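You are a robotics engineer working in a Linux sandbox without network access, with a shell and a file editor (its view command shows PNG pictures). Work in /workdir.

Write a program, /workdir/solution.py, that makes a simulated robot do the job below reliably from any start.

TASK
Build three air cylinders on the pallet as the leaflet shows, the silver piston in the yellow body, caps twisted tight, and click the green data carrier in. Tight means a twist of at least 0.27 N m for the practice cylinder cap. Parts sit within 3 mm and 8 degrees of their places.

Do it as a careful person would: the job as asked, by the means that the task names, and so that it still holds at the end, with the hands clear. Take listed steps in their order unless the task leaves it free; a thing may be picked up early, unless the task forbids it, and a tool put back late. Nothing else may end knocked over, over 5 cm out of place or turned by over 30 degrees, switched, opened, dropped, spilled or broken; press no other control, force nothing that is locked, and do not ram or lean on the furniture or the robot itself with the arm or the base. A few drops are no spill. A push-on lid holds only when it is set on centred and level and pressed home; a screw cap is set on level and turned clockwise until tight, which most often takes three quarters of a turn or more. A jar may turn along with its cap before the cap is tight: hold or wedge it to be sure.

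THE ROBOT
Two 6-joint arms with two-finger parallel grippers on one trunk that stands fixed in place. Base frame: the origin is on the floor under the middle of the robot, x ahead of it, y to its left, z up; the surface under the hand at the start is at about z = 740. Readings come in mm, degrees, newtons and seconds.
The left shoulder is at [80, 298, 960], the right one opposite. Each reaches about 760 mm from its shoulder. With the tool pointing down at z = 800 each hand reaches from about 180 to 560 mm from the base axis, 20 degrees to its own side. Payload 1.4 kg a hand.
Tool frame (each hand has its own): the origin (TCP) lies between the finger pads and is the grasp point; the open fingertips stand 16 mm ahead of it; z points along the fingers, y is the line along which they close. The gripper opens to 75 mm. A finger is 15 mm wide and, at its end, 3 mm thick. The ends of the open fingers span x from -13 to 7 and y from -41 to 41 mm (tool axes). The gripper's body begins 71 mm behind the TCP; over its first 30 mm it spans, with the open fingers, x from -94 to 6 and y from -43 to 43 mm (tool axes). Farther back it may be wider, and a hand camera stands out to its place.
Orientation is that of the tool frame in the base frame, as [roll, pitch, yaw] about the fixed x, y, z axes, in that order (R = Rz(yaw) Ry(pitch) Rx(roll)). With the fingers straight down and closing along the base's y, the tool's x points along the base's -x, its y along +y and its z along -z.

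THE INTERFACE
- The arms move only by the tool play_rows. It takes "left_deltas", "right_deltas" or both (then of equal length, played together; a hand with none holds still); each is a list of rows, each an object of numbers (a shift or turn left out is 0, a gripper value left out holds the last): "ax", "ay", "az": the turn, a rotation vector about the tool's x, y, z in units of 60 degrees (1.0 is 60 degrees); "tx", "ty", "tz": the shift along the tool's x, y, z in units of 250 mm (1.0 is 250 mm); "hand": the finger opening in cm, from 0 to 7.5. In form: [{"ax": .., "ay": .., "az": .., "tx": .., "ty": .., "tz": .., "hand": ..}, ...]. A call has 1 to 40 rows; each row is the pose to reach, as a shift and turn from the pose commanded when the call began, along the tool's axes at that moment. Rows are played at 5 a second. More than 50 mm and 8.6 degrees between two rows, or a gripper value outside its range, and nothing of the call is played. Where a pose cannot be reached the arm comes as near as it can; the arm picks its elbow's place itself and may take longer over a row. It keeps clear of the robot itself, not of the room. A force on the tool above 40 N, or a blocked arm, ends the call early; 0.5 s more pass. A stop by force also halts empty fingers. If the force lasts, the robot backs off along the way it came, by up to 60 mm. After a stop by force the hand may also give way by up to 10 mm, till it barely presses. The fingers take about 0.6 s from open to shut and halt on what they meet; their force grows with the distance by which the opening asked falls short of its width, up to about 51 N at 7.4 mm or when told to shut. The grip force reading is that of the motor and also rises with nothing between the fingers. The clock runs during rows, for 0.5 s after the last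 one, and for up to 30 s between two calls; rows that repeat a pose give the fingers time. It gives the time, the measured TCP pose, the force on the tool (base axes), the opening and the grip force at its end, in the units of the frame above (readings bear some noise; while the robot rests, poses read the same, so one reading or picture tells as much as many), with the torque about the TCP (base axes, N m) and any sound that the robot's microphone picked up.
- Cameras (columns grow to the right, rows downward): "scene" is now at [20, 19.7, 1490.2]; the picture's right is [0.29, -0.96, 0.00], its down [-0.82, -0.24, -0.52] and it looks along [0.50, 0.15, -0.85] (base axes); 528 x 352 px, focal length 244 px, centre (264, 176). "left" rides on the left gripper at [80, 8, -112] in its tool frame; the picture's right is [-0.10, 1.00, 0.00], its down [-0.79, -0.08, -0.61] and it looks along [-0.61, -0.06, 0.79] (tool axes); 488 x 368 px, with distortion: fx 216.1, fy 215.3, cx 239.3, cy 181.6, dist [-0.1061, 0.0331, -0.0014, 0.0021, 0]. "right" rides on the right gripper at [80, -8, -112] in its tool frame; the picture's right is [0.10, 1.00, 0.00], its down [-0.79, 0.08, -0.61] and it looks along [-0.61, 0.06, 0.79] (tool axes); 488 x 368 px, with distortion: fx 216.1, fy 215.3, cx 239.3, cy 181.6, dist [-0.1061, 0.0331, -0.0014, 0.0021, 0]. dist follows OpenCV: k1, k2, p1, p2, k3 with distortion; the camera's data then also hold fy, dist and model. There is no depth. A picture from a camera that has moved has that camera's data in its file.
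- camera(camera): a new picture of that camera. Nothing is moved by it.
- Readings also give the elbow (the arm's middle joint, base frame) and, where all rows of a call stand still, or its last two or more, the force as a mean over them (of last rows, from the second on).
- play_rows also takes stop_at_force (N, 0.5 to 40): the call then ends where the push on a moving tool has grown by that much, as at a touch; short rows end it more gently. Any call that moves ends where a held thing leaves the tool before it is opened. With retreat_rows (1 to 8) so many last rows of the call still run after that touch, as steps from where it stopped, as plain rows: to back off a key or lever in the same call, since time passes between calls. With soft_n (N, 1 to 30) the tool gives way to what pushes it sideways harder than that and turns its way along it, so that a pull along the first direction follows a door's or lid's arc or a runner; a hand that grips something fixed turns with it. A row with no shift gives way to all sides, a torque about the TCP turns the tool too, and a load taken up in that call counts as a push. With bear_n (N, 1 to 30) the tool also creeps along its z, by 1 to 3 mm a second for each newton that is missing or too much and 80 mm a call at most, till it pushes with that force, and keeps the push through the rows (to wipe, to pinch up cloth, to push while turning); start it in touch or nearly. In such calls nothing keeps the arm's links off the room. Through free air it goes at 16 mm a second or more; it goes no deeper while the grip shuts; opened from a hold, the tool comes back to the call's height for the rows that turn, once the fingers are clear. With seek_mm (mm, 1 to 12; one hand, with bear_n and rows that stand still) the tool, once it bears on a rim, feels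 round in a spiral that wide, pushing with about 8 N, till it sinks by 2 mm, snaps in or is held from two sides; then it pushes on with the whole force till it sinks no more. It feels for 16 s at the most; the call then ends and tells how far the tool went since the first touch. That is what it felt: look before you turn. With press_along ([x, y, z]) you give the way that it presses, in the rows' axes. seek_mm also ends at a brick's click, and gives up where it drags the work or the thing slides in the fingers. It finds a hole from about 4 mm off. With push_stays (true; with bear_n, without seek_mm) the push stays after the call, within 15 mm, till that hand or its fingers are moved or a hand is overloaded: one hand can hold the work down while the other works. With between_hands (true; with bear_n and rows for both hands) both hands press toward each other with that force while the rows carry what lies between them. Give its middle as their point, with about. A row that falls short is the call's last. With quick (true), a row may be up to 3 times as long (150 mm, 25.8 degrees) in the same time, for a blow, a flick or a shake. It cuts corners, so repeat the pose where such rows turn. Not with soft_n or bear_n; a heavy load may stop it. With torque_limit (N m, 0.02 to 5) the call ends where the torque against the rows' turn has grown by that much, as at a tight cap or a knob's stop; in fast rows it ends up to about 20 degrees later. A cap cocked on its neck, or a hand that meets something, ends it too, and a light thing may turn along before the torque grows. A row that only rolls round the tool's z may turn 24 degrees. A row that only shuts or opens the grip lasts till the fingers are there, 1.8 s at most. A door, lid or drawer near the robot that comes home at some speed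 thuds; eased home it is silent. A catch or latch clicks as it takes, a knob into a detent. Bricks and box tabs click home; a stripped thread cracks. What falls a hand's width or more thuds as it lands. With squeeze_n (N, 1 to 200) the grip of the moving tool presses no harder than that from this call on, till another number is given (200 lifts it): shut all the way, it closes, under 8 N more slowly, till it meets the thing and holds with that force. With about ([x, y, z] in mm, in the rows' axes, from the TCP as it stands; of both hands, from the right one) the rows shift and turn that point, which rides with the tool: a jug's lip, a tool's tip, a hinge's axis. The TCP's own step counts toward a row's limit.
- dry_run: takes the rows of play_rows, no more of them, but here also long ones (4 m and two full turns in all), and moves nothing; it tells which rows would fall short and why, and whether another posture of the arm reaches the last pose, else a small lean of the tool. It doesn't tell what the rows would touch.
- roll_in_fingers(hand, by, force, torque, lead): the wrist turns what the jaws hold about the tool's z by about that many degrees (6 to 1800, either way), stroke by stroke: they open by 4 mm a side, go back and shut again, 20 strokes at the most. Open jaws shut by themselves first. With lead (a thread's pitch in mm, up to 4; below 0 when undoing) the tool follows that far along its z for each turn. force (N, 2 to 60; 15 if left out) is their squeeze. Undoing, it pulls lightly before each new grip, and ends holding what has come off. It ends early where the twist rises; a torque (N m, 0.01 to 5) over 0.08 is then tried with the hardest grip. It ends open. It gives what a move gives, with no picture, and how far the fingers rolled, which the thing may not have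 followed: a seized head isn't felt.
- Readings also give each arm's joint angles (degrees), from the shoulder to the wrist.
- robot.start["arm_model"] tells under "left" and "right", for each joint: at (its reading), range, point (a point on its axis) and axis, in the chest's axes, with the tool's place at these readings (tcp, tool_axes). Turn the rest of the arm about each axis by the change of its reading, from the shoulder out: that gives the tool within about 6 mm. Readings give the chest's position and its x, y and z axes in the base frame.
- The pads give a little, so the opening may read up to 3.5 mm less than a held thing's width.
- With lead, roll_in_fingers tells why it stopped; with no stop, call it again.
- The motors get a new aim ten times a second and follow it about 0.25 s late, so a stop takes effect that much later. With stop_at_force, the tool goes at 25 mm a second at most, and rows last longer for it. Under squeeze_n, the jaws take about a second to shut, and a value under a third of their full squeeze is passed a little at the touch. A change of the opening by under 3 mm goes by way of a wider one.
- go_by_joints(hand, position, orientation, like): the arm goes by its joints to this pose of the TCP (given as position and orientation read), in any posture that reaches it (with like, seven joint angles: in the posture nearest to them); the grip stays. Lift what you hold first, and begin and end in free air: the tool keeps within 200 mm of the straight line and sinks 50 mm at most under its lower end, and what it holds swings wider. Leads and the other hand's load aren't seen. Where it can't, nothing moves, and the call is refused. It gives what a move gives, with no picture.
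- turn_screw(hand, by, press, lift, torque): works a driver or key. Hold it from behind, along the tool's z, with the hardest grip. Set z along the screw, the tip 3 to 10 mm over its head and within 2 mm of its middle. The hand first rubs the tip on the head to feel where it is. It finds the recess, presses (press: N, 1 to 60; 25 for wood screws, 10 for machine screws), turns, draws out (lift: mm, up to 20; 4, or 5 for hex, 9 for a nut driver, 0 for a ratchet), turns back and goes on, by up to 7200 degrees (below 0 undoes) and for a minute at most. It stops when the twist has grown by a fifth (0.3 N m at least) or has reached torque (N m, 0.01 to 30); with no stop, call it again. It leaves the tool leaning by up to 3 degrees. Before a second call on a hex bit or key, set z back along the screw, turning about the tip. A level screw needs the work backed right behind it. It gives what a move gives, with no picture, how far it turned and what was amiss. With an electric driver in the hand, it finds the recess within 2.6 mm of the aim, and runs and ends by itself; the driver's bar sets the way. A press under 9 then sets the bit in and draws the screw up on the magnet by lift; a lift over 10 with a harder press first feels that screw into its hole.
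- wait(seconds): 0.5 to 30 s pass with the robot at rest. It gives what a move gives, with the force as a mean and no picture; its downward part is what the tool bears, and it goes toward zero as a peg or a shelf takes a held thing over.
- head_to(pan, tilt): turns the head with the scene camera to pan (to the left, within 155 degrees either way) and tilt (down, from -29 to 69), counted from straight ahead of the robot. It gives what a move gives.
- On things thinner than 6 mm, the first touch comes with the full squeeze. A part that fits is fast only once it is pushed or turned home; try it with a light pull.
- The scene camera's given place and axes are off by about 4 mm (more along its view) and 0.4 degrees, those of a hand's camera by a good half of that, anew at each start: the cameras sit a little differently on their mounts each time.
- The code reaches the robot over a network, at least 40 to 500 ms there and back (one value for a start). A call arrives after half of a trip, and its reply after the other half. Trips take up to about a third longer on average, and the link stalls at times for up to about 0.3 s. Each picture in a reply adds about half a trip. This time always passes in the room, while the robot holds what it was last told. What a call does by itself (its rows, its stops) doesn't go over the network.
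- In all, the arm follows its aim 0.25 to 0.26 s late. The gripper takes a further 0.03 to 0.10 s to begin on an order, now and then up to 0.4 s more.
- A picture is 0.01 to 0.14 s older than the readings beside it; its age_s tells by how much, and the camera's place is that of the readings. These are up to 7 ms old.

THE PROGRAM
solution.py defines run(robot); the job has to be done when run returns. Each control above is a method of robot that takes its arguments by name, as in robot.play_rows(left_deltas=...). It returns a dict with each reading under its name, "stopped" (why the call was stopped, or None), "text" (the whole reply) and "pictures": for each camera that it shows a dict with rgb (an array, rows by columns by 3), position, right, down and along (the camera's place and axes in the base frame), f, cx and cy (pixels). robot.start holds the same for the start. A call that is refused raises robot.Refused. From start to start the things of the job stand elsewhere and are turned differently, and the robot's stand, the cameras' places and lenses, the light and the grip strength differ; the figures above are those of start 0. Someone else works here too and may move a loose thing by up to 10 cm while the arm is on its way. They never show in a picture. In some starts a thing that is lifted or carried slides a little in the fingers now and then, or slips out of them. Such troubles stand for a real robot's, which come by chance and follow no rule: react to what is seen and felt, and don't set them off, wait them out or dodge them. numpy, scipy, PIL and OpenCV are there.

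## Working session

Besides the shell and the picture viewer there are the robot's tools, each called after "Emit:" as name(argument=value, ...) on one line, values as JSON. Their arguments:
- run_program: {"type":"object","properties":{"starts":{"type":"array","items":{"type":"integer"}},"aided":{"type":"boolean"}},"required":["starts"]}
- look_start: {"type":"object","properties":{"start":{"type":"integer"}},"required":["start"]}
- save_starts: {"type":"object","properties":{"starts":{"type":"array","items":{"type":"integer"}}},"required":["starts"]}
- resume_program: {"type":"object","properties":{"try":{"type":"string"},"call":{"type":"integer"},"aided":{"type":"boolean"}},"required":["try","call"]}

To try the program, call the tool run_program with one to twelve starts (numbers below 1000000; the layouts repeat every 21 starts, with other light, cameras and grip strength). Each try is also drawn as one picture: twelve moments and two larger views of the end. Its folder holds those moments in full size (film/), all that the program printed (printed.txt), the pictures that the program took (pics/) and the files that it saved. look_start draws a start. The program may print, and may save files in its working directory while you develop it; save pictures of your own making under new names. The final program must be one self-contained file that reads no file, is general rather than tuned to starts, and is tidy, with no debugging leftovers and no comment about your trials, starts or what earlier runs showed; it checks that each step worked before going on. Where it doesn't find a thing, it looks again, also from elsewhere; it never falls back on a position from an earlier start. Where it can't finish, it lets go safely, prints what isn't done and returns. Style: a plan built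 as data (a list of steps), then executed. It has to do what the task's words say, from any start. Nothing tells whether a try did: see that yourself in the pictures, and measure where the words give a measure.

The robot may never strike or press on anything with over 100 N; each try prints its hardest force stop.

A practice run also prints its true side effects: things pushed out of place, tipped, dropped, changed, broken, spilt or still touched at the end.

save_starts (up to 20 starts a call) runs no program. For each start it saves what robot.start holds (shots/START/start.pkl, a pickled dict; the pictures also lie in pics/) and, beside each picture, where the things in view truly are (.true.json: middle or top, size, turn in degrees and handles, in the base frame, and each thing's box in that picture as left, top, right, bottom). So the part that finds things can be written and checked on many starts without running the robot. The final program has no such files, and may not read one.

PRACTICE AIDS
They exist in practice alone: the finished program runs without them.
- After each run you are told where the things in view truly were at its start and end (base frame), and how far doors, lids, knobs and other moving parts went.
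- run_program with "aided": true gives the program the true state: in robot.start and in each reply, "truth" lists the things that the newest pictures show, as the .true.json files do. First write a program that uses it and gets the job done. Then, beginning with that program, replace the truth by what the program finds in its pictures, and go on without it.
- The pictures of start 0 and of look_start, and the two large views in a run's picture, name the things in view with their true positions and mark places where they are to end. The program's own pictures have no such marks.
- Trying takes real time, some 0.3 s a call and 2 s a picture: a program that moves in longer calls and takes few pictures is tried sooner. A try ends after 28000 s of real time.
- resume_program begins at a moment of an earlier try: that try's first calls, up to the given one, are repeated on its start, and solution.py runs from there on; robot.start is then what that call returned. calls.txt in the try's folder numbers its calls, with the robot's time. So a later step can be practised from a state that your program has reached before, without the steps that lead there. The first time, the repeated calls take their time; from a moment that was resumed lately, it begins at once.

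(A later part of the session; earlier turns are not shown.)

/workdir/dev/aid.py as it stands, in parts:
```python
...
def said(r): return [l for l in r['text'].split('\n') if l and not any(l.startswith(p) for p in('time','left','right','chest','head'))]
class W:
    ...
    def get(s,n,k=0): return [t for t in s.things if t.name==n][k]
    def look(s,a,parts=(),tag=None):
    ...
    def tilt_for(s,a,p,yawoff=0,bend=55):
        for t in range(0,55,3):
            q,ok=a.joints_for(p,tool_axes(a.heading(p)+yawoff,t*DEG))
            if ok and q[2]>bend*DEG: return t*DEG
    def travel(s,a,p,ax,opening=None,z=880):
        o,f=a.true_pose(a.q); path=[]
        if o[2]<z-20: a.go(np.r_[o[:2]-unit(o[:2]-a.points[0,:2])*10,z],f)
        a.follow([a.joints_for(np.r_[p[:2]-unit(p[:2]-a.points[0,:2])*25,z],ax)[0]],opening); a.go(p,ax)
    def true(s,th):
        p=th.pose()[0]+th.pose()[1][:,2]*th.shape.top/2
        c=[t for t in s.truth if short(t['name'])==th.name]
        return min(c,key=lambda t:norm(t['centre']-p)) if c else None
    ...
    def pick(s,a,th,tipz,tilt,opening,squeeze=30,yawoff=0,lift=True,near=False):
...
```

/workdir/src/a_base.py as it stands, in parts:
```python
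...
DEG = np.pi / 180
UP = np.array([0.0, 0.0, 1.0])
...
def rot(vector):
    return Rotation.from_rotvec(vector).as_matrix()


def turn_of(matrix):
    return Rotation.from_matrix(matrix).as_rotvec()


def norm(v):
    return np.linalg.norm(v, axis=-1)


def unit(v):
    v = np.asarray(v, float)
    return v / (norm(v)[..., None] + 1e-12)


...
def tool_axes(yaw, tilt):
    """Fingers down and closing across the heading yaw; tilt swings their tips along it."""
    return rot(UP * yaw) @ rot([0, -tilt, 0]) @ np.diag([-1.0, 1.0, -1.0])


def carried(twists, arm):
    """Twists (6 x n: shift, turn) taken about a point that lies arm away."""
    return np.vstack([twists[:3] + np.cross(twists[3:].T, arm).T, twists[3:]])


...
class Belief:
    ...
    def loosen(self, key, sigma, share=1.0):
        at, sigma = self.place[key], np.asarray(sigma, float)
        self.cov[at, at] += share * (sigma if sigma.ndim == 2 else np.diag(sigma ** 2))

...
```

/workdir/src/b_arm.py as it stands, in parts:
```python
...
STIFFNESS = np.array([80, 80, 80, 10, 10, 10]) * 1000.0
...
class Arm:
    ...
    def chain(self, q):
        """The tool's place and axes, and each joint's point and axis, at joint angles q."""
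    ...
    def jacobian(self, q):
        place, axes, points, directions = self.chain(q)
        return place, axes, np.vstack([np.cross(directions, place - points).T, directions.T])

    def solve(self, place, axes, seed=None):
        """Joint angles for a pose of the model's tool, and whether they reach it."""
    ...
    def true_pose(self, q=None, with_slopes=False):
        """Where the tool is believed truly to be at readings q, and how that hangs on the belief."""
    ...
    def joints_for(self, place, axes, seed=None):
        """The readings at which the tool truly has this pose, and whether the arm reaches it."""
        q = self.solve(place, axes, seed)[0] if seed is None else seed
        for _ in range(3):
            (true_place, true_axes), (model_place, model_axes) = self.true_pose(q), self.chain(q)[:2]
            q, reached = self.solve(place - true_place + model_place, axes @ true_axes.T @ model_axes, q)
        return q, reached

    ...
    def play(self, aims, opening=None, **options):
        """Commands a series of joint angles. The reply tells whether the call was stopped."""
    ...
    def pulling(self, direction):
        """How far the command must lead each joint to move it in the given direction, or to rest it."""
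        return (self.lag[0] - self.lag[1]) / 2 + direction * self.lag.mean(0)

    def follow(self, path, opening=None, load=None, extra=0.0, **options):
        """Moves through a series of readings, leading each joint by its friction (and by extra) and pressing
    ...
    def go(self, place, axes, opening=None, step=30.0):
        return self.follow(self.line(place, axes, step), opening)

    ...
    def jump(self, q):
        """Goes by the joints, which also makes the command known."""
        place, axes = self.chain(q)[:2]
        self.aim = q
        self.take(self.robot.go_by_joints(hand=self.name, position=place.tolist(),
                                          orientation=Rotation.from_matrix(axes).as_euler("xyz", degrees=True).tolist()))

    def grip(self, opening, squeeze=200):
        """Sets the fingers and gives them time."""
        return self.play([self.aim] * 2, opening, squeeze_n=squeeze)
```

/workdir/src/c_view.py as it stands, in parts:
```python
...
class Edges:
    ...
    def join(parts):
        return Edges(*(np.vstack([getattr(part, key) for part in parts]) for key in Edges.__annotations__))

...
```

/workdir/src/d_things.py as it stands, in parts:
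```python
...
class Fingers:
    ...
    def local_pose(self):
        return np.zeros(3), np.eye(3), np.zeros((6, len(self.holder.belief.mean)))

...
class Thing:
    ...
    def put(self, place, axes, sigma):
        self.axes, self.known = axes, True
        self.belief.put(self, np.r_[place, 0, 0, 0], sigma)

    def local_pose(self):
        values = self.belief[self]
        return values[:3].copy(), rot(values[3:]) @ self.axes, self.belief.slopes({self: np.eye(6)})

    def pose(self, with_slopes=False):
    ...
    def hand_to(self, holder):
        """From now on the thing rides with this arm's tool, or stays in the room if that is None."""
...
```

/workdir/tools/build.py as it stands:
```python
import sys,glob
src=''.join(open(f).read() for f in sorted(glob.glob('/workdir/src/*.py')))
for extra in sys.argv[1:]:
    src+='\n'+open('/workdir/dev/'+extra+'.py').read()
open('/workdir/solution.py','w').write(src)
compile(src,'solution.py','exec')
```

```bash
cd /workdir && head -30 runs/023_start0/printed.txt; head -30 runs/023_start21/printed.txt; grep -n -i "heard\|crack" runs/023_start*/calls.txt | head; python - <<'E'
import pickle
for s in (0,21):
    L=pickle.load(open(f'runs/023_start{s}/log.pkl','rb'))
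    for n,k,r in L:
        if isinstance(r,dict) and 'heard' in r.get('text',''): print(s,n,[l for l in r['text'].split('\n') if 'heard' in l])
E
```

```text
tilt 0.0 [504.3 210.  762. ]
look at  pallet q0.83 n77 s1 [-0.2  0.5  0.2] cap q0.91 n68 s0 [ 0.1 -0.1  0.2]
trim [ 0.57 -0.49] 3 roll 0.1
grip 47.0 29.5 [-1.6  -0.23 22.33]
look held  pallet q0.75 n95 s1 [-0.5  1.2  0. ] shell  q0.82 n87 s2 [0.4 0.4 0.2] cap q0.83 n52 s1 [-0.2  0.4 -0.1]
cap est-true [-0.1  0.4 -0.4] tilt 0 est 0.5 z [801.0, 813.0] yaw -90.0 [-2.4  -0.04 21.35]
look over  pallet q0.85 n107 s3 [-0.   1.4  0.6] cap q0.85 n52 s0 [-0.   0.1  0.1] white  q0.76 n46 s1 [ 0.6  0.1 -0.3]
trim [0.34 4.88] 2 trim [0.08 4.52] 3 down foot [-1.2 -0.   2.8] F [-4.  -0.5  2.1] w 47.0 None []
look after  pallet q0.87 n134 s2 [-0.5  0.8  0.4] shell  q0.84 n84 s2 [ 0.5  0.3 -0.4] cap q0.92 n68 s1 [0.5 0.6 0.4]
cap est-true [0.  1.2 0.1] tilt 0 est 0.0 z [763.0, 775.0] yaw -78.0
look at  shell  q0.74 n108 s2 [0.2 0.6 0.7] cap q0.92 n68 s2 [-0.6 -0.1  0.4]
trim [0.54 0.11] 2 roll 0.7
grip 46.2 50.9 [-0.07 -0.58 25.69]
press 20 0 [ 1.5  1.2 14.1] None
35 +-+-+- F 5 -0 17 Mz 0.12 lead [ 0.2  3.4  2.4 -4.  -0.1 -1.6] body 118 rel 130 at [389.0, 378.0] tilt 0 []
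66 +-+-+- F 5 -0 15 Mz 0.15 lead [ 0.2  3.3  2.6 -3.3 -2.1 -1.5] body 116 rel 101 at [389.0, 378.0] tilt 0 []
True [ 16.54  21.11 134.9  -67.47  17.29   0.07]
look left  cap q0.76 n54 s1 [-0.1 -0.  -0.4]
True [  8.35  23.61 134.83 -68.82   8.35  -0.01]
look right  white  q0.79 n49 s1 [ 4.1  0.5 -2.9]
look right  white  q0.77 n49 s5 [2.2 0.2 1.8]
look right  white  q0.74 n67 s2 [-0.8  0.7  0.8]
look right  white  q0.75 n49 s2 [ 0.1 -0.3  1. ]
w 46.8 46.2
(0.0, 0.0) got 0.0 0.1 rel -0.1 M [-0.05 -0.09] lead6 [np.float64(0.0), np.float64(-0.1)] []
(10.0, 10.0) got 8.6 8.8 rel -0.2 M [0.17 0.1 ] lead6 [np.float64(-0.9), np.float64(-1.1)] []
(0.0, 0.0) got 0.4 0.7 rel -0.3 M [-0.12 -0.01] lead6 [np.float64(0.9), np.float64(0.9)] []
(-10.0, -10.0) got -8.2 -7.9 rel -0.3 M [-0.16 -0.12] lead6 [np.float64(1.2), np.float64(1.1)] []
(10.0, -10.0) got 7.2 -8.6 rel 15.8 M [ 0.47 -0.28] lead6 [np.float64(-3.4), np.float64(0.9)] []
(20.0, 0.0) got 18.5 0.8 rel 17.6 M [ 0.3  -0.17] lead6 [np.float64(-1.8), np.float64(0.5)] []
tilt 0.0 [504.3 210.  762. ]
look at  pallet q0.70 n78 s2 [-1.   0.3 -0. ] cap q0.93 n68 s1 [ 0.4 -0.  -0. ]
trim [0.17 0.15] 4 roll -0.9
grip 46.8 29.0 [ 4.74 -0.59 21.26]
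look held  pallet q0.71 n93 s1 [0.2 1.5 0.3] shell  q0.82 n79 s1 [ 0.3 -0.1 -0.3] cap q0.73 n54 s0 [ 0.1 -0.2  0.2]
cap est-true [-0.5  0.7  0.5] tilt 1 est 1.2 z [793.0, 806.0] yaw -90.0 [ 4.42  0.03 21.21]
look over  pallet q0.75 n109 s1 [-0.3  0.   0.2] shell  q0.76 n80 s2 [ 0.6  0.1 -0.3] cap q0.78 n54 s0 [ 0.  -0.1  0. ] white  q0.69 n78 s1 [ 0.3 -0.1 -0.3]
trim [0.3  4.26] 10 trim [0.35 3.65] 0 down foot [-0.6  0.4  6.1] F [-2.6 -1.5  1.8] w 46.8 None []
look after  pallet q0.76 n126 s2 [0.5 0.6 1. ] shell  q0.79 n95 s1 [ 0.5  0.2 -0.3] cap q0.82 n68 s1 [0.2 0.1 1. ]
cap est-true [ 0.2  1.  -0.5] tilt 0 est 0.0 z [763.0, 775.0] yaw -78.0
look at  shell  q0.70 n106 s1 [0.1 0.6 0.1] cap q0.84 n68 s1 [-0.3 -0.1  0.3]
trim [0.57 0.65] 5 roll 0.2
grip 46.3 50.6 [ 0.82  0.63 26.06]
press 20 0 [ 1.4 -0.2 15.1] None
35 ++-0+- F -3 -1 21 Mz 0.15 lead [ 0.3  5.2  1.8 -4.3  0.1 -1.4] body 118 rel 130 at [389.0, 378.0] tilt 0 []
66 +-+-+- F 5 0 16 Mz 0.12 lead [ 0.2  3.   3.1 -4.  -2.1 -1.6] body 117 rel 100 at [389.0, 378.0] tilt 0 []
True [ 16.72  21.07 134.76 -67.98  17.52  -0.6 ]
look left  cap q0.73 n55 s0 [-0.  -0.1  0. ]
True [  7.82  23.08 134.42 -67.89   7.81  -0.  ]
look right  white  q0.83 n49 s0 [ 2.7  2.5 -1.9]
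look right  white  q0.82 n49 s5 [0.3 1.6 0.6]
look right  white  q0.76 n67 s3 [ 0.7 -0.2  2. ]
look right  white  q0.78 n67 s3 [ 0.5 -0.4  1.1]
w 46.8 46.3
(0.0, 0.0) got 0.2 0.1 rel 0.1 M [-0.07  0.01] lead6 [np.float64(0.0), np.float64(-0.0)] []
(10.0, 10.0) got 8.4 8.5 rel -0.2 M [0.04 0.16] lead6 [np.float64(-1.3), np.float64(-0.9)] []
(0.0, 0.0) got 0.4 0.7 rel -0.2 M [-0.1  -0.12] lead6 [np.float64(1.1), np.float64(1.3)] []
(-10.0, -10.0) got -8.4 -8.2 rel -0.2 M [-0.13 -0.16] lead6 [np.float64(0.8), np.float64(1.1)] []
(10.0, -10.0) got 8.2 -8.7 rel 16.8 M [ 0.3  -0.27] lead6 [np.float64(-2.8), np.float64(1.1)] []
(20.0, 0.0) got 18.3 -0.5 rel 18.8 M [0.25 0.02] lead6 [np.float64(-2.4), np.float64(-0.7)] []
```

View /workdir/runs/023_start0/film.png

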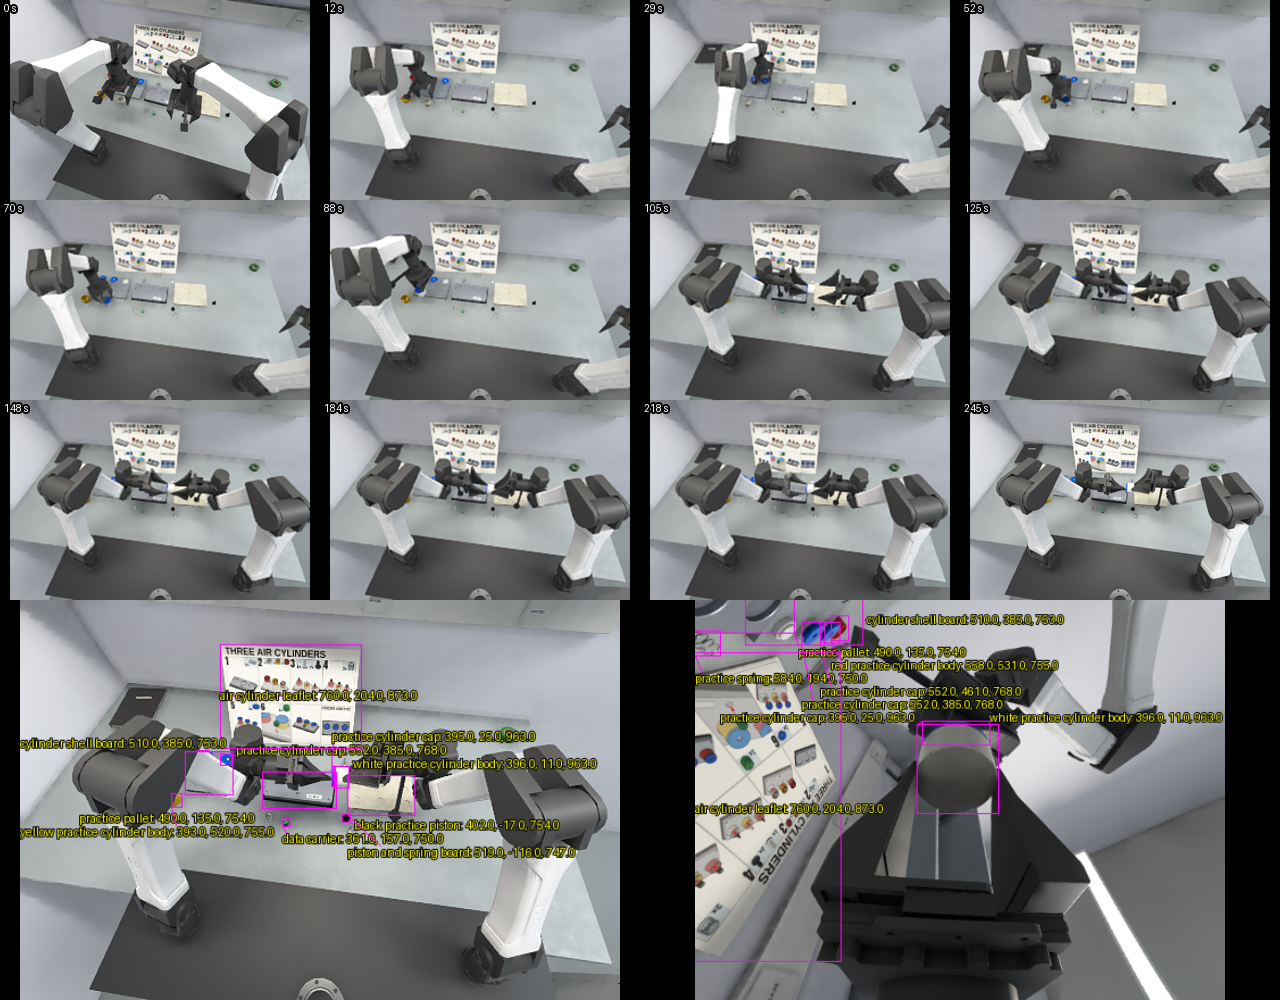

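```bash
cd /workdir && cat dev/e12.py | tail -12; cat dev/e11.py | tail -14; for r in 015 016 017 018 019 020 021; do for d in runs/${r}_*; do echo "== $d"; grep -v "^look\|^trim\|^grip\|est-true" $d/printed.txt | cut -c1-170 | tail -22; done; done
```

```text
                way=np.sign(q-q0)*(abs(q-q0)>.01*DEG); lead=a.pulling(way)+lj(q); lead[1]=min(lead[1],9.3*DEG); path.append(q+lead)
            ang+=by; r=a.play(path+path[-1:]); o=''
            if pics:
                w.truth=robot.camera(camera='left')['truth']; T={t['name'][-4:]:t for t in w.truth if norm(np.array(t['centre'])[:2]-c[:2])<19}
                o='body %d rel %d at %s tilt %d pal %s'%(T['body']['yaw'],(T[' cap']['yaw']-T['body']['yaw'])%360,T['body']['centre'][:2],T['body']['tilt'],[t['centre'][:2] for t in w.truth if 'pallet' in t['name']])
            print(ang,''.join('-0+'[int(v)+1] for v in way),'F %.0f %.0f %.0f'%(a.force@out,a.force@np.cross(UP,out),a.force[2]),'Mz',r['left_moment'][2],'lead',((a.aim-a.q)/DEG).round(1),o,said(r)[-1:])
            if r['stopped']: a.jump(a.q); break
    for bys,press,side in (([15]*4,20,4),([4]*9+[8]*4,36,9),([8]*4,25,9),([8]*3,25,13)):
        w.pick(a,cap,8.5,t,62,squeeze=200,yawoff=30*DEG,lift=False,near=True)
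        twist(bys,press,side)
        a.follow([a.q]*2); a.grip(60); th.hand_to(None); th.put(base()+UP*23,np.eye(3),[1,1,.3,0,0,0]); o,f=a.true_pose(a.q); a.go(o+UP*18,f,step=10)
        if press==20: twist([-30,-30,15,15,15,15],0,0,False)
        def show(tag): 
            e=a.chain(a.aim)[0]-a.chain(a.q)[0]
            print(tag,'F %.1f %.1f'%(a.force@out,a.force[2]),'lead',((a.aim-a.q)/DEG).round(1)[1:4],'err %.0f %.0f = %.0f'%(e@out,e[2],norm(e)),'rot %.1f'%(norm(turn_of(a.chain(a.aim)[1]@a.chain(a.q)[1].T))/DEG),'tip',(a.at(tip)-p).round(0),said(a.reply)[-1:])
        if mode==0:
            for N in (10,20,26,29,32,35,38,41):
                load=np.r_[out*side*N-UP*N,0,0,0]; aim=q+carried(a.jacobian(q)[2],ax@tip).T@load/STIFFNESS
                a.play([(a.aim+aim)/2,aim,aim,aim]); 
                if N>20: show(N)
                if a.reply['stopped']: break
        else:
            for k in range(3):
                rr=robot.play_rows(left_deltas=[{}]*25,bear_n=30,press_along=(a.chain(a.aim)[1].T@-UP).tolist()); a.take(rr); show('bear')
                if rr['stopped']: break
        a.jump(a.joints_for(p+UP*110,ax)[0])
== runs/015_start0
 [12.11 47.12 60.85 59.73 90.38 -0.09 12.1  47.2  60.8  59.8  90.4  -0.1 ]]
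j 2 2 [ 0.03  0.01 -0.03  0.11 -0.13 -0.05]
j 2 2.4 [ 0.15  0.01 -0.   -0.09  0.08 -0.11]
j 2 2.8 [-0.    0.17  0.   -0.2  -0.1   0.08]
j 2 3.2 [ 0.09  0.38  0.17  0.09 -0.17 -0.18]
j 2 3.6 [-0.    0.02  0.24 -0.12 -0.13 -0.25]
j 2 4.2 [ 1.45  0.99  0.79 -0.17 -0.54 -0.36]
j 3 1.4 [-0.54 -0.11 -0.11 -0.42 -0.71 -1.03]
j 3 1.8 [-0.2   0.11  0.39 -1.15 -0.31 -0.77]
j 3 2.2 [-0.52  0.2   0.78 -0.59 -0.49  0.09]
j 3 2.6 [-0.16 -0.09 -0.16 -2.52 -0.94 -1.69]
j 3 3 [ 0.24  0.33  0.27 -0.46 -0.34 -0.92]
j 4 1.5 [ 0.15  0.62 -0.1   0.19  0.01 -0.17]
j 4 2 [ 0.07  0.82  0.63 -0.08  0.06 -0.46]
j 4 2.5 [ 0.84  0.06  1.01 -1.13 -0.26 -0.17]
j 4 3 [ 0.57  0.69  0.28 -0.76 -0.79 -0.96]
j 4 3.5 [ 0.38  0.59  0.82 -0.98 -0.99 -1.25]
j 5 1.5 [ 0.1  -0.02 -0.01 -0.09  0.01  0.01]
j 5 2 [ 0.08  0.11  0.11 -0.01 -0.02 -0.06]
j 5 2.5 [ 0.07  0.31  0.32 -0.32 -0.11 -0.23]
j 5 3 [ 0.35  0.39  0.38 -0.3  -0.37 -0.43]
calls 126 cpu 1
== runs/016_start0
 [46.8 46.8 46.8 46.8 46.8 46.8 46.8 46.8]
 [62.  62.  61.9 62.1 62.  62.2 62.4 62.3]
 [61.5 61.5 61.5 61.5 61.5 61.5 61.5 61.5]]
j5 pulse
[[-4.2 -2.3 -1.8  0.6  2.3  0.6]
 [-1.2 -0.6  0.2 -0.4  0.9  0.1]
 [46.8 46.8 46.8 46.8 46.8 46.8]
 [62.4 62.3 62.3 62.3 62.2 62.3]
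 [61.4 61.5 61.5 61.5 61.5 61.4]]
j4 pulse
[[ 0.1 -0.8 -2.  -1.4  2.   1.4]
 [ 0.3 -0.1 -0.6 -0.8 -1.1  0. ]
 [46.8 46.8 46.8 46.8 46.8 46.8]
 [62.3 62.3 62.2 62.2 62.2 62.2]
 [61.4 61.4 61.4 61.4 61.4 61.4]]
j2 stair
[[ -5.2  -5.3  -3.4 -10.2  -2.1  -5.8   1.9   0.1   5.9  -4.7   2.9   0.4]
 [ -0.9  -1.2   0.4  -2.3  -0.7  -0.9  -0.5  -1.3   0.4  -2.6   0.6   0.4]
 [ 46.8  46.8  46.8  46.8  46.8  46.8  46.8  46.8  46.8  46.8  46.8  46.8]
 [ 62.2  62.2  62.2  62.1  62.   62.   61.9  61.9  61.8  61.9  61.8  61.9]
 [ 61.4  61.4  61.4  61.4  61.4  61.4  61.5  61.5  61.5  61.4  61.5  61.4]]
calls 114 cpu 0
== runs/017_start0
88 True dq [-0.1  0.1 -0.7  1.1  0.4 -1.2] F [ 9.3 -2.1  7.7] Mz 0.22 [('body', 78.0, 792.0, 0), (' cap', 171.0, 797.0, 0)] None []
press 20 [-1.2  0.  15.4] None
22 True dq [ 0.1 -1.8  0.8 -0.5  0.7 -1.2] F [-6.1  1.2 16.8] Mz 0.13 [] None []
44 True dq [ 0.  -1.4  0.2 -0.   0.9 -1.2] F [-4.2  0.9 17.8] Mz 0.17 [] None []
66 True dq [-0.1 -1.6  0.6 -0.3  1.  -1.5] F [-7.3  1.8 17.3] Mz 0.19 [] None []
88 True dq [-0.1 -0.3 -1.4  1.   1.3 -1. ] F [ 2.4 -1.4 14.9] Mz 0.16 [] None []
press 28 [ 1.8  0.8 23.8] None
22 True dq [ 0.2 -1.3  0.2 -0.1  0.7 -2.3] F [-2.7  1.4 26.4] Mz 0.3 [('body', 74.0, 792.0, 0), (' cap', 155.0, 797.0, 0)] None []
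44 True dq [ 0.2 -1.4  0.4 -0.4  0.8 -2.4] F [-4.2  0.6 27.1] Mz 0.35 [('body', 54.0, 792.0, 0), (' cap', 133.0, 797.0, 0)] None []
66 True dq [ 0.2 -0.3 -1.3  1.   0.9 -2.1] F [ 6.6 -1.7 22. ] Mz 0.31 [('body', 32.0, 792.0, 0), (' cap', 111.0, 797.0, 0)] None []
88 True dq [ 0.1 -0.1 -1.7  1.5  0.9 -2.2] F [ 5.5 -1.7 21.2] Mz 0.33 [('body', 10.0, 792.0, 0), (' cap', 89.0, 797.0, 0)] None []
press 28 [ 1.2 -0.6 22.9] None
22 True dq [ 0.3 -1.  -0.3  0.4  0.8 -2.5] F [-3.  -0.1 25.7] Mz 0.32 [('body', -10.0, 792.0, 0), (' cap', 69.0, 797.0, 0)] None []
44 True dq [ 0.2 -1.2  0.2  0.3  0.8 -2.5] F [-3.7  0.5 26.1] Mz 0.37 [('body', -31.0, 792.0, 0), (' cap', 47.0, 797.0, 0)] None []
66 True dq [ 0.2 -0.3 -1.   1.5  1.  -2.2] F [ 0.6  0.  21.4] Mz 0.31 [('body', -53.0, 792.0, 0), (' cap', 25.0, 797.0, 0)] None []
88 True dq [ 0.3 -0.5 -0.9  1.3  1.3 -2.2] F [ 4.5 -0.2 21.5] Mz 0.32 [('body', -75.0, 792.0, 0), (' cap', 3.0, 797.0, 0)] None []
press 28 [ 3.5 -1.1 22.8] None
22 True dq [ 0.2 -1.5  0.6 -0.4  0.4 -2.3] F [-2.6  0.4 26.3] Mz 0.35 [('body', -95.0, 792.0, 0), (' cap', -17.0, 797.0, 0)] None []
44 True dq [ 0.2 -1.7  0.8 -0.4  0.4 -2.5] F [-2.5 -0.9 27.7] Mz 0.39 [('body', -116.0, 792.0, 0), (' cap', -39.0, 797.0, 0)] None []
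66 True dq [ 0.1 -0.1 -1.4  1.8  0.6 -2.3] F [ 3.2 -1.6 21.5] Mz 0.35 [('body', -138.0, 792.0, 0), (' cap', -62.0, 797.0, 0)] None []
88 True dq [ 0.2 -0.1 -1.6  1.9  0.9 -2.2] F [ 5.1 -1.6 22.2] Mz 0.37 [('body', -160.0, 792.0, 0), (' cap', -83.0, 797.0, 0)] None []
calls 192 cpu 9
== runs/018_start0
tilt 12.0 [504.3  60.  762. ]
press 20 0 [ 5.3 -1.7 13.2] None
15 True [ 1 -1  1 -1 -1 -1] F [ 6.7 -3.3 17.4] Mz 0.09 net [  9.  -5. -18.] -0.1 body 76.0 rel 150.0 0 None []
30 True [ 1 -1  1 -1 -1 -1] F [ 5.7 -3.9 18.4] Mz 0.17 net [ 16.  -9. -19.] -0.08 body 75.0 rel 136.0 0 None []
45 True [ 1 -1  1 -1 -1 -1] F [ 0.9 -1.1 18.6] Mz 0.19 net [ 11.  -6. -21.] -0.12 body 75.0 rel 122.0 0 None []
60 True [ 1  0  0  1 -1 -1] F [-1.1  0.3 21.6] Mz 0.19 net [ 11.  -6. -22.] -0.15 body 74.0 rel 108.0 0 None []
press 34 0 [ 5.3 -4.  25.5] None
10 True [ 1 -1  1 -1 -1 -1] F [ 5.5 -4.3 26.6] Mz 0.18 net [ 11.  -6. -30.] -0.1 body 73.0 rel 100.0 0 None []
20 True [ 1 -1  1 -1 -1 -1] F [-6.1  4.9  1.6] Mz -0.16 net [ 22. -12.  -1.] 0.27 body 74.0 rel 94.0 1 stopped in row 3 (left hand): the arm was blocked; the commanded po
press 33 8 [-3.9 -4.4 22.6] None
10 True [ 0 -1  1 -1 -1 -1] F [ 2.7 -9.3 27.7] Mz 0.14 net [  3.   7. -31.] -0.63 body 76.0 rel 94.0 0 None ['stops so far: 1']
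20 True [ 0 -1  1 -1 -1 -1] F [-5.9  3.8  2. ] Mz -0.1 net [ 33. -20.  -1.] 0.59 body 76.0 rel 94.0 0 stopped in row 3 (left hand): the arm was blocked (hand on something
push foot [-0.6  0.   4.3] F [-3.7  2.   3.8] w 18.7 None ['stops so far: 2']
push foot [-0.7 -0.1  4.2] F [-5.   2.7  6.2] w 18.7 None ['stops so far: 2']
push foot [-1.  -0.3  2.7] F [-6.8  4.4  6.4] w 18.7 None ['stops so far: 2']
push foot [-0.8 -0.4  2.6] F [-4.8  3.4  8.2] w 18.7 None ['stops so far: 2']
push foot [-1.  -0.4  1.6] F [-6.6  3.   8.2] w 18.7 None ['stops so far: 2']
push foot [-0.8 -0.2  0.7] F [-4.4  2.2  8.3] w 18.7 None ['heard: snap', 'stops so far: 2']
calls 201 cpu 9
== runs/019_start3
32 F -5.8 28.8 lead [  8.9   3.3 -11.2] err -11 -84 = 85 rot 1.0 tip [-5.  7.  3.] ['stops so far: 1']
35 F -5.1 31.2 lead [  9.5   3.7 -12.2] err -13 -91 = 92 rot 1.0 tip [-6.  7.  1.] ['stops so far: 1']
38 F -2.8 34.5 lead [  9.9   3.9 -13.3] err -13 -94 = 95 rot 0.5 tip [-7.  9. -3.] ['stops so far: 1']
41 F -1.4 6.2 lead [0. 0. 0.] err 0 0 = 0 rot 0.0 tip [-5.  6.  4.] ['stopped in row 4 (left hand): the arm was blocked (hand on something outside); the commanded pose is
---- 380 0 0 0 [250.   -29.09 740.  ]
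26 F -1.9 23.2 lead [ 6.2  2.7 -8.4] err -9 -53 = 53 rot 0.6 tip [-6. 10.  0.] ['stops so far: 2']
29 F -0.7 26.0 lead [ 6.9  2.9 -9.3] err -10 -58 = 59 rot 0.6 tip [-7. 10. -0.] ['stops so far: 2']
32 F -0.5 29.4 lead [  7.6   3.2 -10.2] err -12 -64 = 65 rot 0.6 tip [-7. 10. -1.] ['stops so far: 2']
35 F -1.2 31.8 lead [  8.1   3.6 -11.4] err -12 -69 = 70 rot 0.3 tip [-7. 11. -1.] ['stops so far: 2']
38 F 1.1 32.8 lead [  8.4   3.6 -12.3] err -11 -71 = 72 rot 0.3 tip [-9. 14. -5.] ['stops so far: 2']
41 F 1.5 36.1 lead [  9.1   3.9 -13.3] err -13 -77 = 78 rot 0.3 tip [-9. 14. -5.] ['stops so far: 2']
---- 560 25 0.2 0 [ 419.96 -128.98  740.  ]
26 F -0.2 23.2 lead [8.8 4.  2.6] err -73 -94 = 119 rot 15.4 tip [-3.  4. 14.] ['stops so far: 2']
29 F -5.6 25.5 lead [9.7 4.6 3. ] err -83 -103 = 133 rot 17.3 tip [-3.  4. 13.] ['stops so far: 2']
32 F -2.0 7.2 lead [0. 0. 0.] err 0 0 = 0 rot 0.0 tip [-2.  5. 16.] ['stopped in row 4 (left hand): the arm was blocked (hand on something outside); the commanded pose is
---- 490 12 0 1 [ 305.   -124.35  740.  ]
bear F -11.6 30.3 lead [ 0.4  3.7 -3.1] err -10 -18 = 20 rot 0.9 tip [-5.  7. -1.] ['stops so far: 3']
bear F -11.0 30.8 lead [ 0.2  3.8 -3.2] err -10 -17 = 20 rot 0.8 tip [-5.  7. -2.] ['stops so far: 3']
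bear F -11.2 30.4 lead [ 0.1  4.1 -3.5] err -10 -17 = 20 rot 0.7 tip [-5.  7. -2.] ['stops so far: 3']
---- 560 25 0 1 [ 419.96 -128.98  740.  ]
bear F -2.0 4.2 lead [ 1.   4.  -3.7] err -10 -26 = 28 rot 2.1 tip [ 3.  2. 19.] ['stopped in row 25 (left hand): the arm was blocked (hand on something outside); the com
calls 71 cpu 2
== runs/020_start0
8 ++-+0- F -10 0 31 Mz 0.16 lead [  0.3   9.2   2.7 -17.8   1.6  -0.7] body 92 rel 99 at [505.0, 209.0] tilt 0 pal [[490.0, 135.0]] []
12 ++-+0- F -14 0 32 Mz 0.14 lead [  0.3   9.2   2.7 -18.    1.2  -1. ] body 91 rel 96 at [505.0, 209.0] tilt 0 pal [[490.0, 135.0]] []
16 ++-+0- F -11 0 31 Mz 0.2 lead [  0.3   9.4   2.6 -18.    0.8  -1.1] body 90 rel 93 at [505.0, 209.0] tilt 0 pal [[490.0, 135.0]] []
20 ++-00- F -10 -0 32 Mz 0.26 lead [  0.4   9.3   2.6 -19.    0.4  -1.2] body 89 rel 90 at [505.0, 209.0] tilt 0 pal [[490.0, 135.0]] []
24 +0--0- F -10 2 33 Mz 0.3 lead [  0.4   9.2   2.8 -20.2  -0.1  -1.8] body 87 rel 88 at [505.0, 209.0] tilt 0 pal [[490.0, 135.0]] []
28 +-+-0- F -2 1 32 Mz 0.28 lead [  0.3   8.4   3.6 -19.2  -0.5  -1.7] body 85 rel 86 at [505.0, 209.0] tilt 0 pal [[490.0, 135.0]] []
32 +-+-0- F -5 1 33 Mz 0.31 lead [  0.4   8.6   3.  -18.5  -1.   -2.1] body 83 rel 85 at [505.0, 209.0] tilt 0 pal [[490.0, 135.0]] []
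36 +-+-0- F -2 -0 31 Mz 0.33 lead [  0.5   8.5   3.3 -18.6  -1.3  -2.3] body 81 rel 83 at [505.0, 209.0] tilt 0 pal [[490.0, 135.0]] []
44 +-+--- F -2 1 32 Mz 0.34 lead [  0.6   8.6   3.1 -18.2  -3.1  -2.9] body 78 rel 78 at [505.0, 209.0] tilt 0 pal [[490.0, 135.0]] []
52 +-+--- F -2 0 32 Mz 0.4 lead [  0.6   8.4   3.5 -18.   -3.9  -3.2] body 74 rel 74 at [505.0, 209.0] tilt 0 pal [[490.0, 135.0]] []
60 +-+--- F -3 0 32 Mz 0.4 lead [  0.7   8.3   3.6 -17.5  -4.6  -3.5] body 70 rel 71 at [505.0, 209.0] tilt 0 pal [[490.0, 135.0]] []
68 +-+--- F -3 1 31 Mz 0.41 lead [  0.8   8.8   3.  -16.2  -5.   -3.6] body 62 rel 70 at [505.0, 209.0] tilt 0 pal [[490.0, 135.0]] []
press 25 9 [-5.3  0.8 17.4] None
8 ++-+0- F -13 -0 25 Mz 0.33 lead [  0.4   8.1   1.  -15.7   1.3  -1.9] body 56 rel 71 at [505.0, 209.0] tilt 0 pal [[490.0, 135.0]] []
16 ++-+0- F -7 -1 26 Mz 0.33 lead [  0.4   8.    1.6 -16.5   0.8  -2.1] body 48 rel 71 at [505.0, 209.0] tilt 0 pal [[490.0, 135.0]] []
24 ++-0-- F -9 -0 27 Mz 0.36 lead [  0.5   8.1   1.4 -17.1  -0.3  -2.3] body 41 rel 70 at [505.0, 209.0] tilt 0 pal [[490.0, 135.0]] []
32 +-+--- F 1 -1 22 Mz 0.33 lead [  0.5   4.9   2.4 -17.4  -0.8  -2.4] body 32 rel 71 at [505.0, 209.0] tilt 0 pal [[490.0, 135.0]] []
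press 25 13 [-6.   1.4 17.1] None
8 ++-+0- F -19 -0 26 Mz 0.38 lead [  0.4   7.3   0.4 -21.8   1.3  -1.4] body 26 rel 70 at [506.0, 209.0] tilt 1 pal [[490.0, 135.0]] []
16 ++-+0- F -15 -0 27 Mz 0.36 lead [  0.4   7.6   0.3 -22.    0.7  -1.9] body 18 rel 71 at [506.0, 209.0] tilt 0 pal [[490.0, 135.0]] []
24 ++-0-- F -13 1 27 Mz 0.36 lead [  0.5   7.2   1.2 -23.6  -0.6  -2.2] body 10 rel 70 at [506.0, 209.0] tilt 1 pal [[490.0, 135.0]] []
calls 192 cpu 10
== runs/021_start0
10 +-+-+- F 2 -1 27 Mz 0.21 lead [ 0.3  5.8  3.9 -6.9 -1.1 -1.4] body 113 rel 94 at [381.0, 377.0] tilt 0 []
15 +-+-+- F 1 -2 27 Mz 0.24 lead [ 0.3  5.7  4.2 -7.1 -1.6 -1.8] body 112 rel 90 at [380.0, 377.0] tilt 0 []
20 +-+-+- F 4 -0 28 Mz 0.19 lead [ 0.3  5.6  4.2 -7.  -2.1 -2. ] body 110 rel 88 at [380.0, 377.0] tilt 0 []
25 +-+-+- F 3 -3 27 Mz 0.27 lead [ 0.3  5.7  4.  -6.6 -2.7 -2.1] body 108 rel 85 at [380.0, 378.0] tilt 0 []
30 +-+-+- F 3 -1 28 Mz 0.29 lead [ 0.3  5.8  3.9 -6.5 -3.1 -2.2] body 105 rel 83 at [379.0, 378.0] tilt 0 []
35 +-+-+- F 2 -1 28 Mz 0.28 lead [ 0.4  5.7  4.1 -6.4 -3.6 -2.1] body 101 rel 82 at [379.0, 379.0] tilt 1 []
40 +-+-+- F 3 0 27 Mz 0.22 lead [ 0.3  5.8  3.9 -6.  -4.2 -2. ] body 96 rel 82 at [378.0, 380.0] tilt 0 []
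45 +-+-+- F 2 0 28 Mz 0.25 lead [ 0.3  5.7  4.1 -5.9 -4.8 -2.4] body 92 rel 81 at [377.0, 380.0] tilt 1 []
50 +-+-+- F 3 -0 27 Mz 0.23 lead [ 0.4  5.8  4.  -5.5 -5.3 -2. ] body 87 rel 81 at [376.0, 382.0] tilt 1 []
55 +-+-+- F 3 -1 28 Mz 0.21 lead [ 0.5  5.7  4.1 -5.2 -5.7 -2. ] body 82 rel 81 at [376.0, 383.0] tilt 1 []
60 +-+-+- F 2 0 29 Mz 0.24 lead [ 0.4  5.7  4.  -4.6 -6.4 -2. ] body 77 rel 81 at [375.0, 384.0] tilt 1 []
65 +-+-+- F 2 -1 28 Mz 0.21 lead [ 0.5  5.9  3.9 -4.2 -6.8 -2.1] body 72 rel 81 at [375.0, 385.0] tilt 1 []
70 +-+-+- F 1 0 28 Mz 0.23 lead [ 0.6  5.8  4.  -3.7 -7.2 -1.9] body 67 rel 81 at [375.0, 386.0] tilt 1 []
75 +-+-+- F 0 1 29 Mz 0.26 lead [ 0.6  5.7  4.2 -3.2 -7.6 -2.1] body 62 rel 81 at [375.0, 387.0] tilt 1 []
80 +-+-+- F 1 1 28 Mz 0.22 lead [ 0.7  5.9  4.  -2.4 -7.9 -2. ] body 57 rel 81 at [375.0, 389.0] tilt 1 []
-40 -+-+-+ F -8 1 1 Mz -0.11 lead [-0.4  1.  -0.8  0.8 -1.2  1. ]  []
-80 -+-+-+ F -7 -1 1 Mz -0.08 lead [-0.3  1.  -0.8  0.8 -1.2  1.3]  []
-60 +-+-+- F 7 0 -2 Mz 0.12 lead [ 0.4 -1.7  0.4 -0.6  1.2 -1. ]  []
-40 +-+-+- F 8 0 -2 Mz 0.09 lead [ 0.4 -1.8  0.8 -1.   1.3 -1.2]  []
-20 +-+-+- F 7 -1 -2 Mz 0.12 lead [ 0.4 -1.7  0.6 -0.6  1.2 -1. ]  []
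0 +-+-+- F 8 -0 -1 Mz 0.08 lead [ 0.4 -1.6  0.7 -0.9  1.2 -1.2]  []
calls 136 cpu 5
```

```bash
cd /workdir && cat > tmp/pk.py <<'E'
import json,numpy as np
for s in range(21):
    th={}
    for c in ['scene','left','right']:
        for t in json.load(open(f'shots/{s}/pics/000_{c}.true.json'))['things']: th[t['name']]=t
    t=th.get('practice pallet')
    if not t: print(s,'?'); continue
    y=np.radians(t['yaw']); R=np.array([[np.cos(y),-np.sin(y)],[np.sin(y),np.cos(y)]])
    P=[np.array(t['centre'][:2])+R@[x,yy] for x,yy in((-75,14.3),(0,14.3),(75,14.3),(0,-38.3))]
    print(s,t['centre'][:2],t['yaw'],'L',[int(np.linalg.norm(p-(60,300))) for p in P],'R',[int(np.linalg.norm(p-(60,-300))) for p in P])
E
python tmp/pk.py; cat dev/e12.py | head -12
```

```text
0 [490.0, 135.0] -90.0 L [453, 473, 504, 425] R [676, 621, 571, 585]
1 [471.0, 92.0] -179.0 L [534, 467, 403, 444] R [616, 558, 504, 594]
2 [446.0, -11.0] -178.0 L [563, 505, 452, 471] R [538, 474, 413, 505]
3 [493.0, 73.0] -90.0 L [472, 501, 539, 455] R [633, 582, 537, 543]
4 [491.0, 125.0] -86.0 L [451, 478, 514, 431] R [666, 616, 571, 576]
5 [503.0, 45.0] -89.0 L [490, 523, 564, 478] R [620, 572, 532, 531]
6 [532.0, 77.0] 4.0 L [450, 515, 582, 541] R [553, 612, 674, 583]
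7 [370.0, 96.0] 177.0 L [443, 378, 317, 353] R [538, 491, 451, 534]
8 [470.0, 75.0] 176.0 L [542, 473, 407, 452] R [600, 545, 495, 583]
9 [419.0, 70.0] 2.0 L [357, 418, 483, 449] R [475, 525, 581, 489]
10 [490.0, 137.0] -96.0 L [460, 473, 497, 422] R [681, 622, 566, 589]
11 [490.0, 185.0] -90.0 L [446, 458, 483, 408] R [714, 657, 604, 623]
12 [558.0, 141.0] -91.0 L [520, 536, 562, 486] R [727, 675, 628, 637]
13 [500.0, 175.0] -91.0 L [458, 471, 495, 420] R [713, 657, 604, 622]
14 [429.0, 49.0] -2.0 L [376, 438, 504, 467] R [469, 518, 572, 481]
15 [552.0, 77.0] 92.0 L [565, 527, 497, 574] R [567, 608, 655, 651]
16 [437.0, 35.0] 5.0 L [396, 451, 512, 486] R [456, 512, 574, 482]
17 [498.0, 79.0] -88.0 L [472, 503, 542, 457] R [639, 590, 547, 549]
18 [483.0, 138.0] -91.0 L [447, 466, 496, 417] R [674, 618, 567, 583]
19 [506.0, 125.0] -10.0 L [402, 476, 550, 488] R [587, 627, 674, 585]
20 [462.0, 137.0] 90.0 L [454, 420, 397, 469] R [530, 584, 642, 620]
def run(robot):
    w=W(robot); a=w.arms['left']; pal=w.get('pallet')
    def seat(x,y,z): p,A=pal.pose(); return p+A@[x,y,z]
    x=min((-75,75),key=lambda x:norm(seat(x,14,0)[:2]-(60,300)))
    wb=w.get('white body'); base=lambda:seat(x,14.3,22)
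    t=max(w.tilt_for(a,base()+UP*50,45*DEG,45),w.tilt_for(a,wb.pose()[0]+UP*50)); print('tilt',t/DEG,base())
    w.pick(a,wb,14,t,68); w.put(a,wb,base,6,7,62)
    base=lambda:wb.pose()[0]
    cap=min([x for x in w.things if x.name=='cap'],key=lambda x:x.pose()[0][1])
    t2=max(t,w.tilt_for(a,cap.pose()[0]+UP*50)); w.pick(a,cap,5,t2,62,squeeze=30)
    w.put(a,cap,lambda:base()+UP*23,7,4,62,[wb]); th=cap; del cap.t
    tip=np.array([0,0,15.])
```

```bash
cd /workdir && cat > dev/e15.py <<'E'
def run(robot):
    w=W(robot); a=w.arms['left']; pal=w.get('pallet')
    def seat(x,y,z): p,A=pal.pose(); return p+A@[x,y,z]
    x=max((-75,75),key=lambda x:norm(seat(x,14,0)[:2]-(60,300)))
    wb=w.get('white body'); base=lambda:seat(x,14.3,22)
    t=max(w.tilt_for(a,base()+UP*50,30*DEG,35),w.tilt_for(a,wb.pose()[0]+UP*50)); print('tilt',t/DEG,base())
    w.travel(a,wb.pose()[0]+UP*80,tool_axes(0,t)); w.look(a,[wb]); w.look(a,[wb]); w.B.loosen(wb,[5,5,0,0,0,0]); w.look(a,[wb])
    w.pick(a,wb,14,t,68); w.put(a,wb,base,6,7,62)
    base=lambda:wb.pose()[0]
    cap=max([x for x in w.things if x.name=='cap'],key=lambda x:x.pose()[0][1])
    t2=max(t,w.tilt_for(a,cap.pose()[0]+UP*50)); w.pick(a,cap,5,t2,62,squeeze=30)
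    w.put(a,cap,lambda:base()+UP*23,7,4,62,[wb]); th=cap; del cap.t
    def rel(c):
        w.truth=robot.camera(camera='left')['truth']; T={t['name'][-4:]:t for t in w.truth if norm(np.array(t['centre'])[:2]-c[:2])<19}
        return 'body %d rel %d at %s tilt %d pal %s'%(T['body']['yaw'],(T[' cap']['yaw']-T['body']['yaw'])%360,T['body']['centre'],T['body']['tilt'],[t['centre'][:2] for t in w.truth if 'pallet' in t['name']])
    def twist(by,press,side,pace=6,end=0,**opt):
        f=a.true_pose(a.q)[1]; pt=th.local_pose()[0]+th.local_pose()[1][:,2]*10
        o,g=a.true_pose(a.q); c=o+g@pt; out=unit((c-a.points[0])*[1,1,0]); load=np.r_[out*side-UP*press,0,0,0]
        wind=1/(1+w.B[a.name,'joints'].reshape(4,6)[3])
        lj=lambda q:carried(a.jacobian(q)[2],a.chain(q)[1]@pt).T@load/STIFFNESS*wind
        q=a.q; path=[q+a.pulling(0)+lj(q)*k for k in(.3,.6,.85)]; n=int(by/pace)
        for j in range(1,n+1):
            g=rot(-UP*by*j/n*DEG)@f; q0=q; q,ok=a.joints_for(c-g@pt,g,q)
            way=np.sign(q-q0)*(abs(q-q0)>.01*DEG); lead=a.pulling(way)+lj(q)
            F=np.linalg.solve(a.jacobian(q)[2].T,lead/wind*STIFFNESS)[:3]
            if j in(1,n//2,n): print('  ',j,ok,''.join('-0+'[int(v)+1] for v in way),'pred',F.round(0),'lead',(lead/DEG).round(1))
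            path.append(q+lead)
        path+=[path[-1]]+[q+a.pulling(0)+lj(q)*end]*2
        r=a.play(path,**opt)
        print(by,press,'F %.0f %.0f %.0f'%(a.force@out,a.force@np.cross(UP,out),a.force[2]),'Mz',r['left_moment'][2],'lead',((a.aim-a.q)/DEG).round(1),'turned %.0f'%(turn_of(a.true_pose()[1]@f.T)[2]/DEG),said(r))
        print(rel(c))
        if r['stopped']: a.jump(a.q)
    print(rel(base()))
    for yo,by,press,side,opt in ((30,60,14,0,{}),(30,30,33,3,{'torque_limit':.27}),(30,42,36,3,{}),(30,30,36,3,{'torque_limit':.27})):
        w.pick(a,cap,8.5,t,62,squeeze=200,yawoff=yo*DEG,lift=False,near=True)
        twist(by,press,side,**opt)
        a.follow([a.q]*2); a.grip(60); th.hand_to(None); th.put(base()+UP*23,np.eye(3),[1,1,.3,0,0,0]); o,f=a.true_pose(a.q); a.go(o+UP*18,f,step=10)
E
python tools/build.py aid e15 log
```

```text
(no output)
```

Emit:
run_program(starts=[6], aided=true)

```text
start 6: the program ran to its end; ended at 235 s after 175 calls; force stops 0; side effects: none; picture: runs/024_start6/film.png
truly, at the start (base frame, mm): practice pallet middle [532.0, 77.0, 754.0], turned 4.0 degrees; red practice cylinder body middle [509.0, 191.0, 755.0], turned 12.0 degrees; black practice piston middle [442.0, -163.0, 754.0], turned 178.0 degrees; practice spring middle [430.0, -99.0, 750.0], turned 91.0 degrees; yellow practice cylinder body middle [616.0, 495.0, 755.0], turned 13.0 degrees; practice spring middle [443.0, -250.0, 750.0], turned 69.0 degrees; white practice cylinder body middle [417.0, 254.0, 755.0], turned -3.0 degrees; black practice piston middle [418.0, -123.0, 754.0], turned -20.0 degrees; practice spring middle [433.0, -294.0, 750.0], turned -1.0 degrees; practice cylinder cap middle [602.0, 411.0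, 768.0], turned -90.0 degrees; practice cylinder cap middle [602.0, 335.0, 768.0], turned -90.0 degrees; practice cylinder cap middle [602.0, 259.0, 768.0], turned -90.0 degrees; data carrier middle [674.0, -214.0, 750.0], turned 75.0 degrees; cylinder shell board middle [560.0, 335.0, 753.0], turned -90.0 degrees; piston and spring board middle [560.0, -155.0, 747.0], turned -90.0 degrees
truly, at the end (base frame, mm): practice pallet middle [532.0, 77.0, 754.0], turned 4.0 degrees; red practice cylinder body middle [509.0, 191.0, 755.0], turned 12.0 degrees; black practice piston middle [442.0, -163.0, 754.0], turned 178.0 degrees; yellow practice cylinder body middle [616.0, 495.0, 755.0], turned 13.0 degrees; silver practice piston middle [596.0, -291.0, 754.0], turned -66.0 degrees; practice spring middle [443.0, -250.0, 750.0], turned 69.0 degrees; white practice cylinder body middle [605.0, 96.0, 777.0], turned -79.0 degrees; black practice piston middle [418.0, -123.0, 754.0], turned -20.0 degrees; practice spring middle [433.0, -294.0, 750.0], turned -1.0 degrees; practice cylinder cap middle [605.0, 96.0, 791.0], turned 163.0 degrees; practice cylinder cap middle [602.0, 335.0, 768.0], turned -90.0 degrees; practice cylinder cap middle [602.0, 259.0, 768.0], turned -90.0 degrees; data carrier middle [674.0, -214.0, 750.0], turned 75.0 degrees; air cylinder leaflet middle [812.0, 70.0, 873.0], turned -95.0 degrees; cylinder shell board middle [560.0, 335.0, 753.0], turned -90.0 degrees; piston and spring board middle [560.0, -155.0, 747.0], turned -90.0 degrees
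lt 0 est 0.0 z [785.0, 797.0] yaw -120.0
body -17 rel 257 at [605.0, 96.0, 777.0] tilt 0 pal [[532.0, 77.0]]
look at  pallet q0.80 n101 s2 [ 0.2 -0.   0.8] cap q0.91 n68 s0 [-0.1 -0.  -0.1]
trim [ 0.03 -0.19] 8 roll -0.4
grip 46.2 59.2 [ 7.71  0.11 23.99]
   1 True --+--- pred [-24.  12. -14.] lead [-0.2  4.   4.   5.6 -3.2 -0.5]
   5 True --+--- pred [-22.   9. -13.] lead [-0.2  4.   4.1  6.3 -1.4 -0.4]
   10 True -+-+-- pred [ 44. -12. -10.] lead [-0.2  7.7  1.7  7.8  0.8 -0.4]
60 14 F -14 -1 -0 Mz 0.14 lead [-0.2 -0.6  1.1 -1.4 -1.1 -0.5] turned -59 []
body -61 rel 242 at [607.0, 96.0, 783.0] tilt 1 pal [[532.0, 77.0]]
look at  pallet q0.79 n111 s1 [-0.1 -0.2  0.4] cap q0.89 n68 s0 [ 0.1 -0.  -0.1]
trim [ 0.7  -0.22] 2 roll -0.8
grip 46.2 59.8 [ 7.11  0.85 24.56]
   1 True --+--- pred [-23.  12. -33.] lead [-0.2 11.6  8.   9.9 -5.5 -0.1]
   2 True --+--- pred [-22.  11. -32.] lead [-0.2 11.6  8.1 10.5 -4.5 -0.1]
   5 True --+--- pred [-21.   9. -32.] lead [-0.2 11.7  8.1 11.3 -1.5 -0.3]
30 33 F -13 1 0 Mz -0.12 lead [0. 0. 0. 0. 0. 0.] turned -18 ['stops so far: 1', 'stopped in row 12 (left hand): the arm was blocked; the commanded pose is now the measured one']
body -78 rel 243 at [606.0, 96.0, 777.0] tilt 1 pal [[532.0, 77.0]]
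look at  pallet q0.79 n103 s1 [0.2 0.1 0.5] cap q0.90 n68 s1 [0.2 0.2 0.1]
trim [ 0.82 -0.72] 4 roll -0.0
grip 46.5 59.8 [ 5.05 -0.24 23.23]
   1 True --+--- pred [-19.  10. -35.] lead [-0.2 13.2  8.8 12.4 -7.1  0.1]
   3 True --+--- pred [-17.   8. -35.] lead [-0.2 13.2  8.9 13.9 -4.7 -0. ]
   7 True -+-+-- pred [ 40. -13. -34.] lead [-0.2 17.   6.6 17.1  0.4 -0.3]
42 36 F -16 2 0 Mz -0.04 lead [0. 0. 0. 0. 0. 0.] turned -1 ['stops so far: 2', 'stopped in row 8 (left hand): the arm was blocked; the commanded pose is now the measured one']
body -79 rel 243 at [606.0, 97.0, 777.0] tilt 0 pal [[532.0, 77.0]]
look at  pallet q0.81 n103 s1 [ 0.2 -0.1  0.4] cap q0.89 n68 s0 [0.1 0.2 0.1]
trim [ 0.76 -0.02] 5 roll -0.1
grip 46.5 59.8 [ 5.66 -0.14 23.37]
   1 True --+--- pred [-20.  11. -35.] lead [-0.2 13.   8.7 11.6 -6.8  0.1]
   2 True --+--- pred [-19.  10. -35.] lead [-0.2 13.1  8.7 12.4 -5.6  0.1]
   5 True --+--- pred [-18.   8. -35.] lead [-0.2 13.1  8.8 13.7 -2.1 -0.1]
30 36 F -15 2 0 Mz -0.05 lead [0. 0. 0. 0. 0. 0.] turned -2 ['stops so far: 3', 'stopped in row 8 (left hand): the arm was blocked; the commanded pose is now the measured one']
body -79 rel 242 at [605.0, 96.0, 777.0] tilt 1 pal [[532.0, 77.0]]
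calls 176 cpu 23
```

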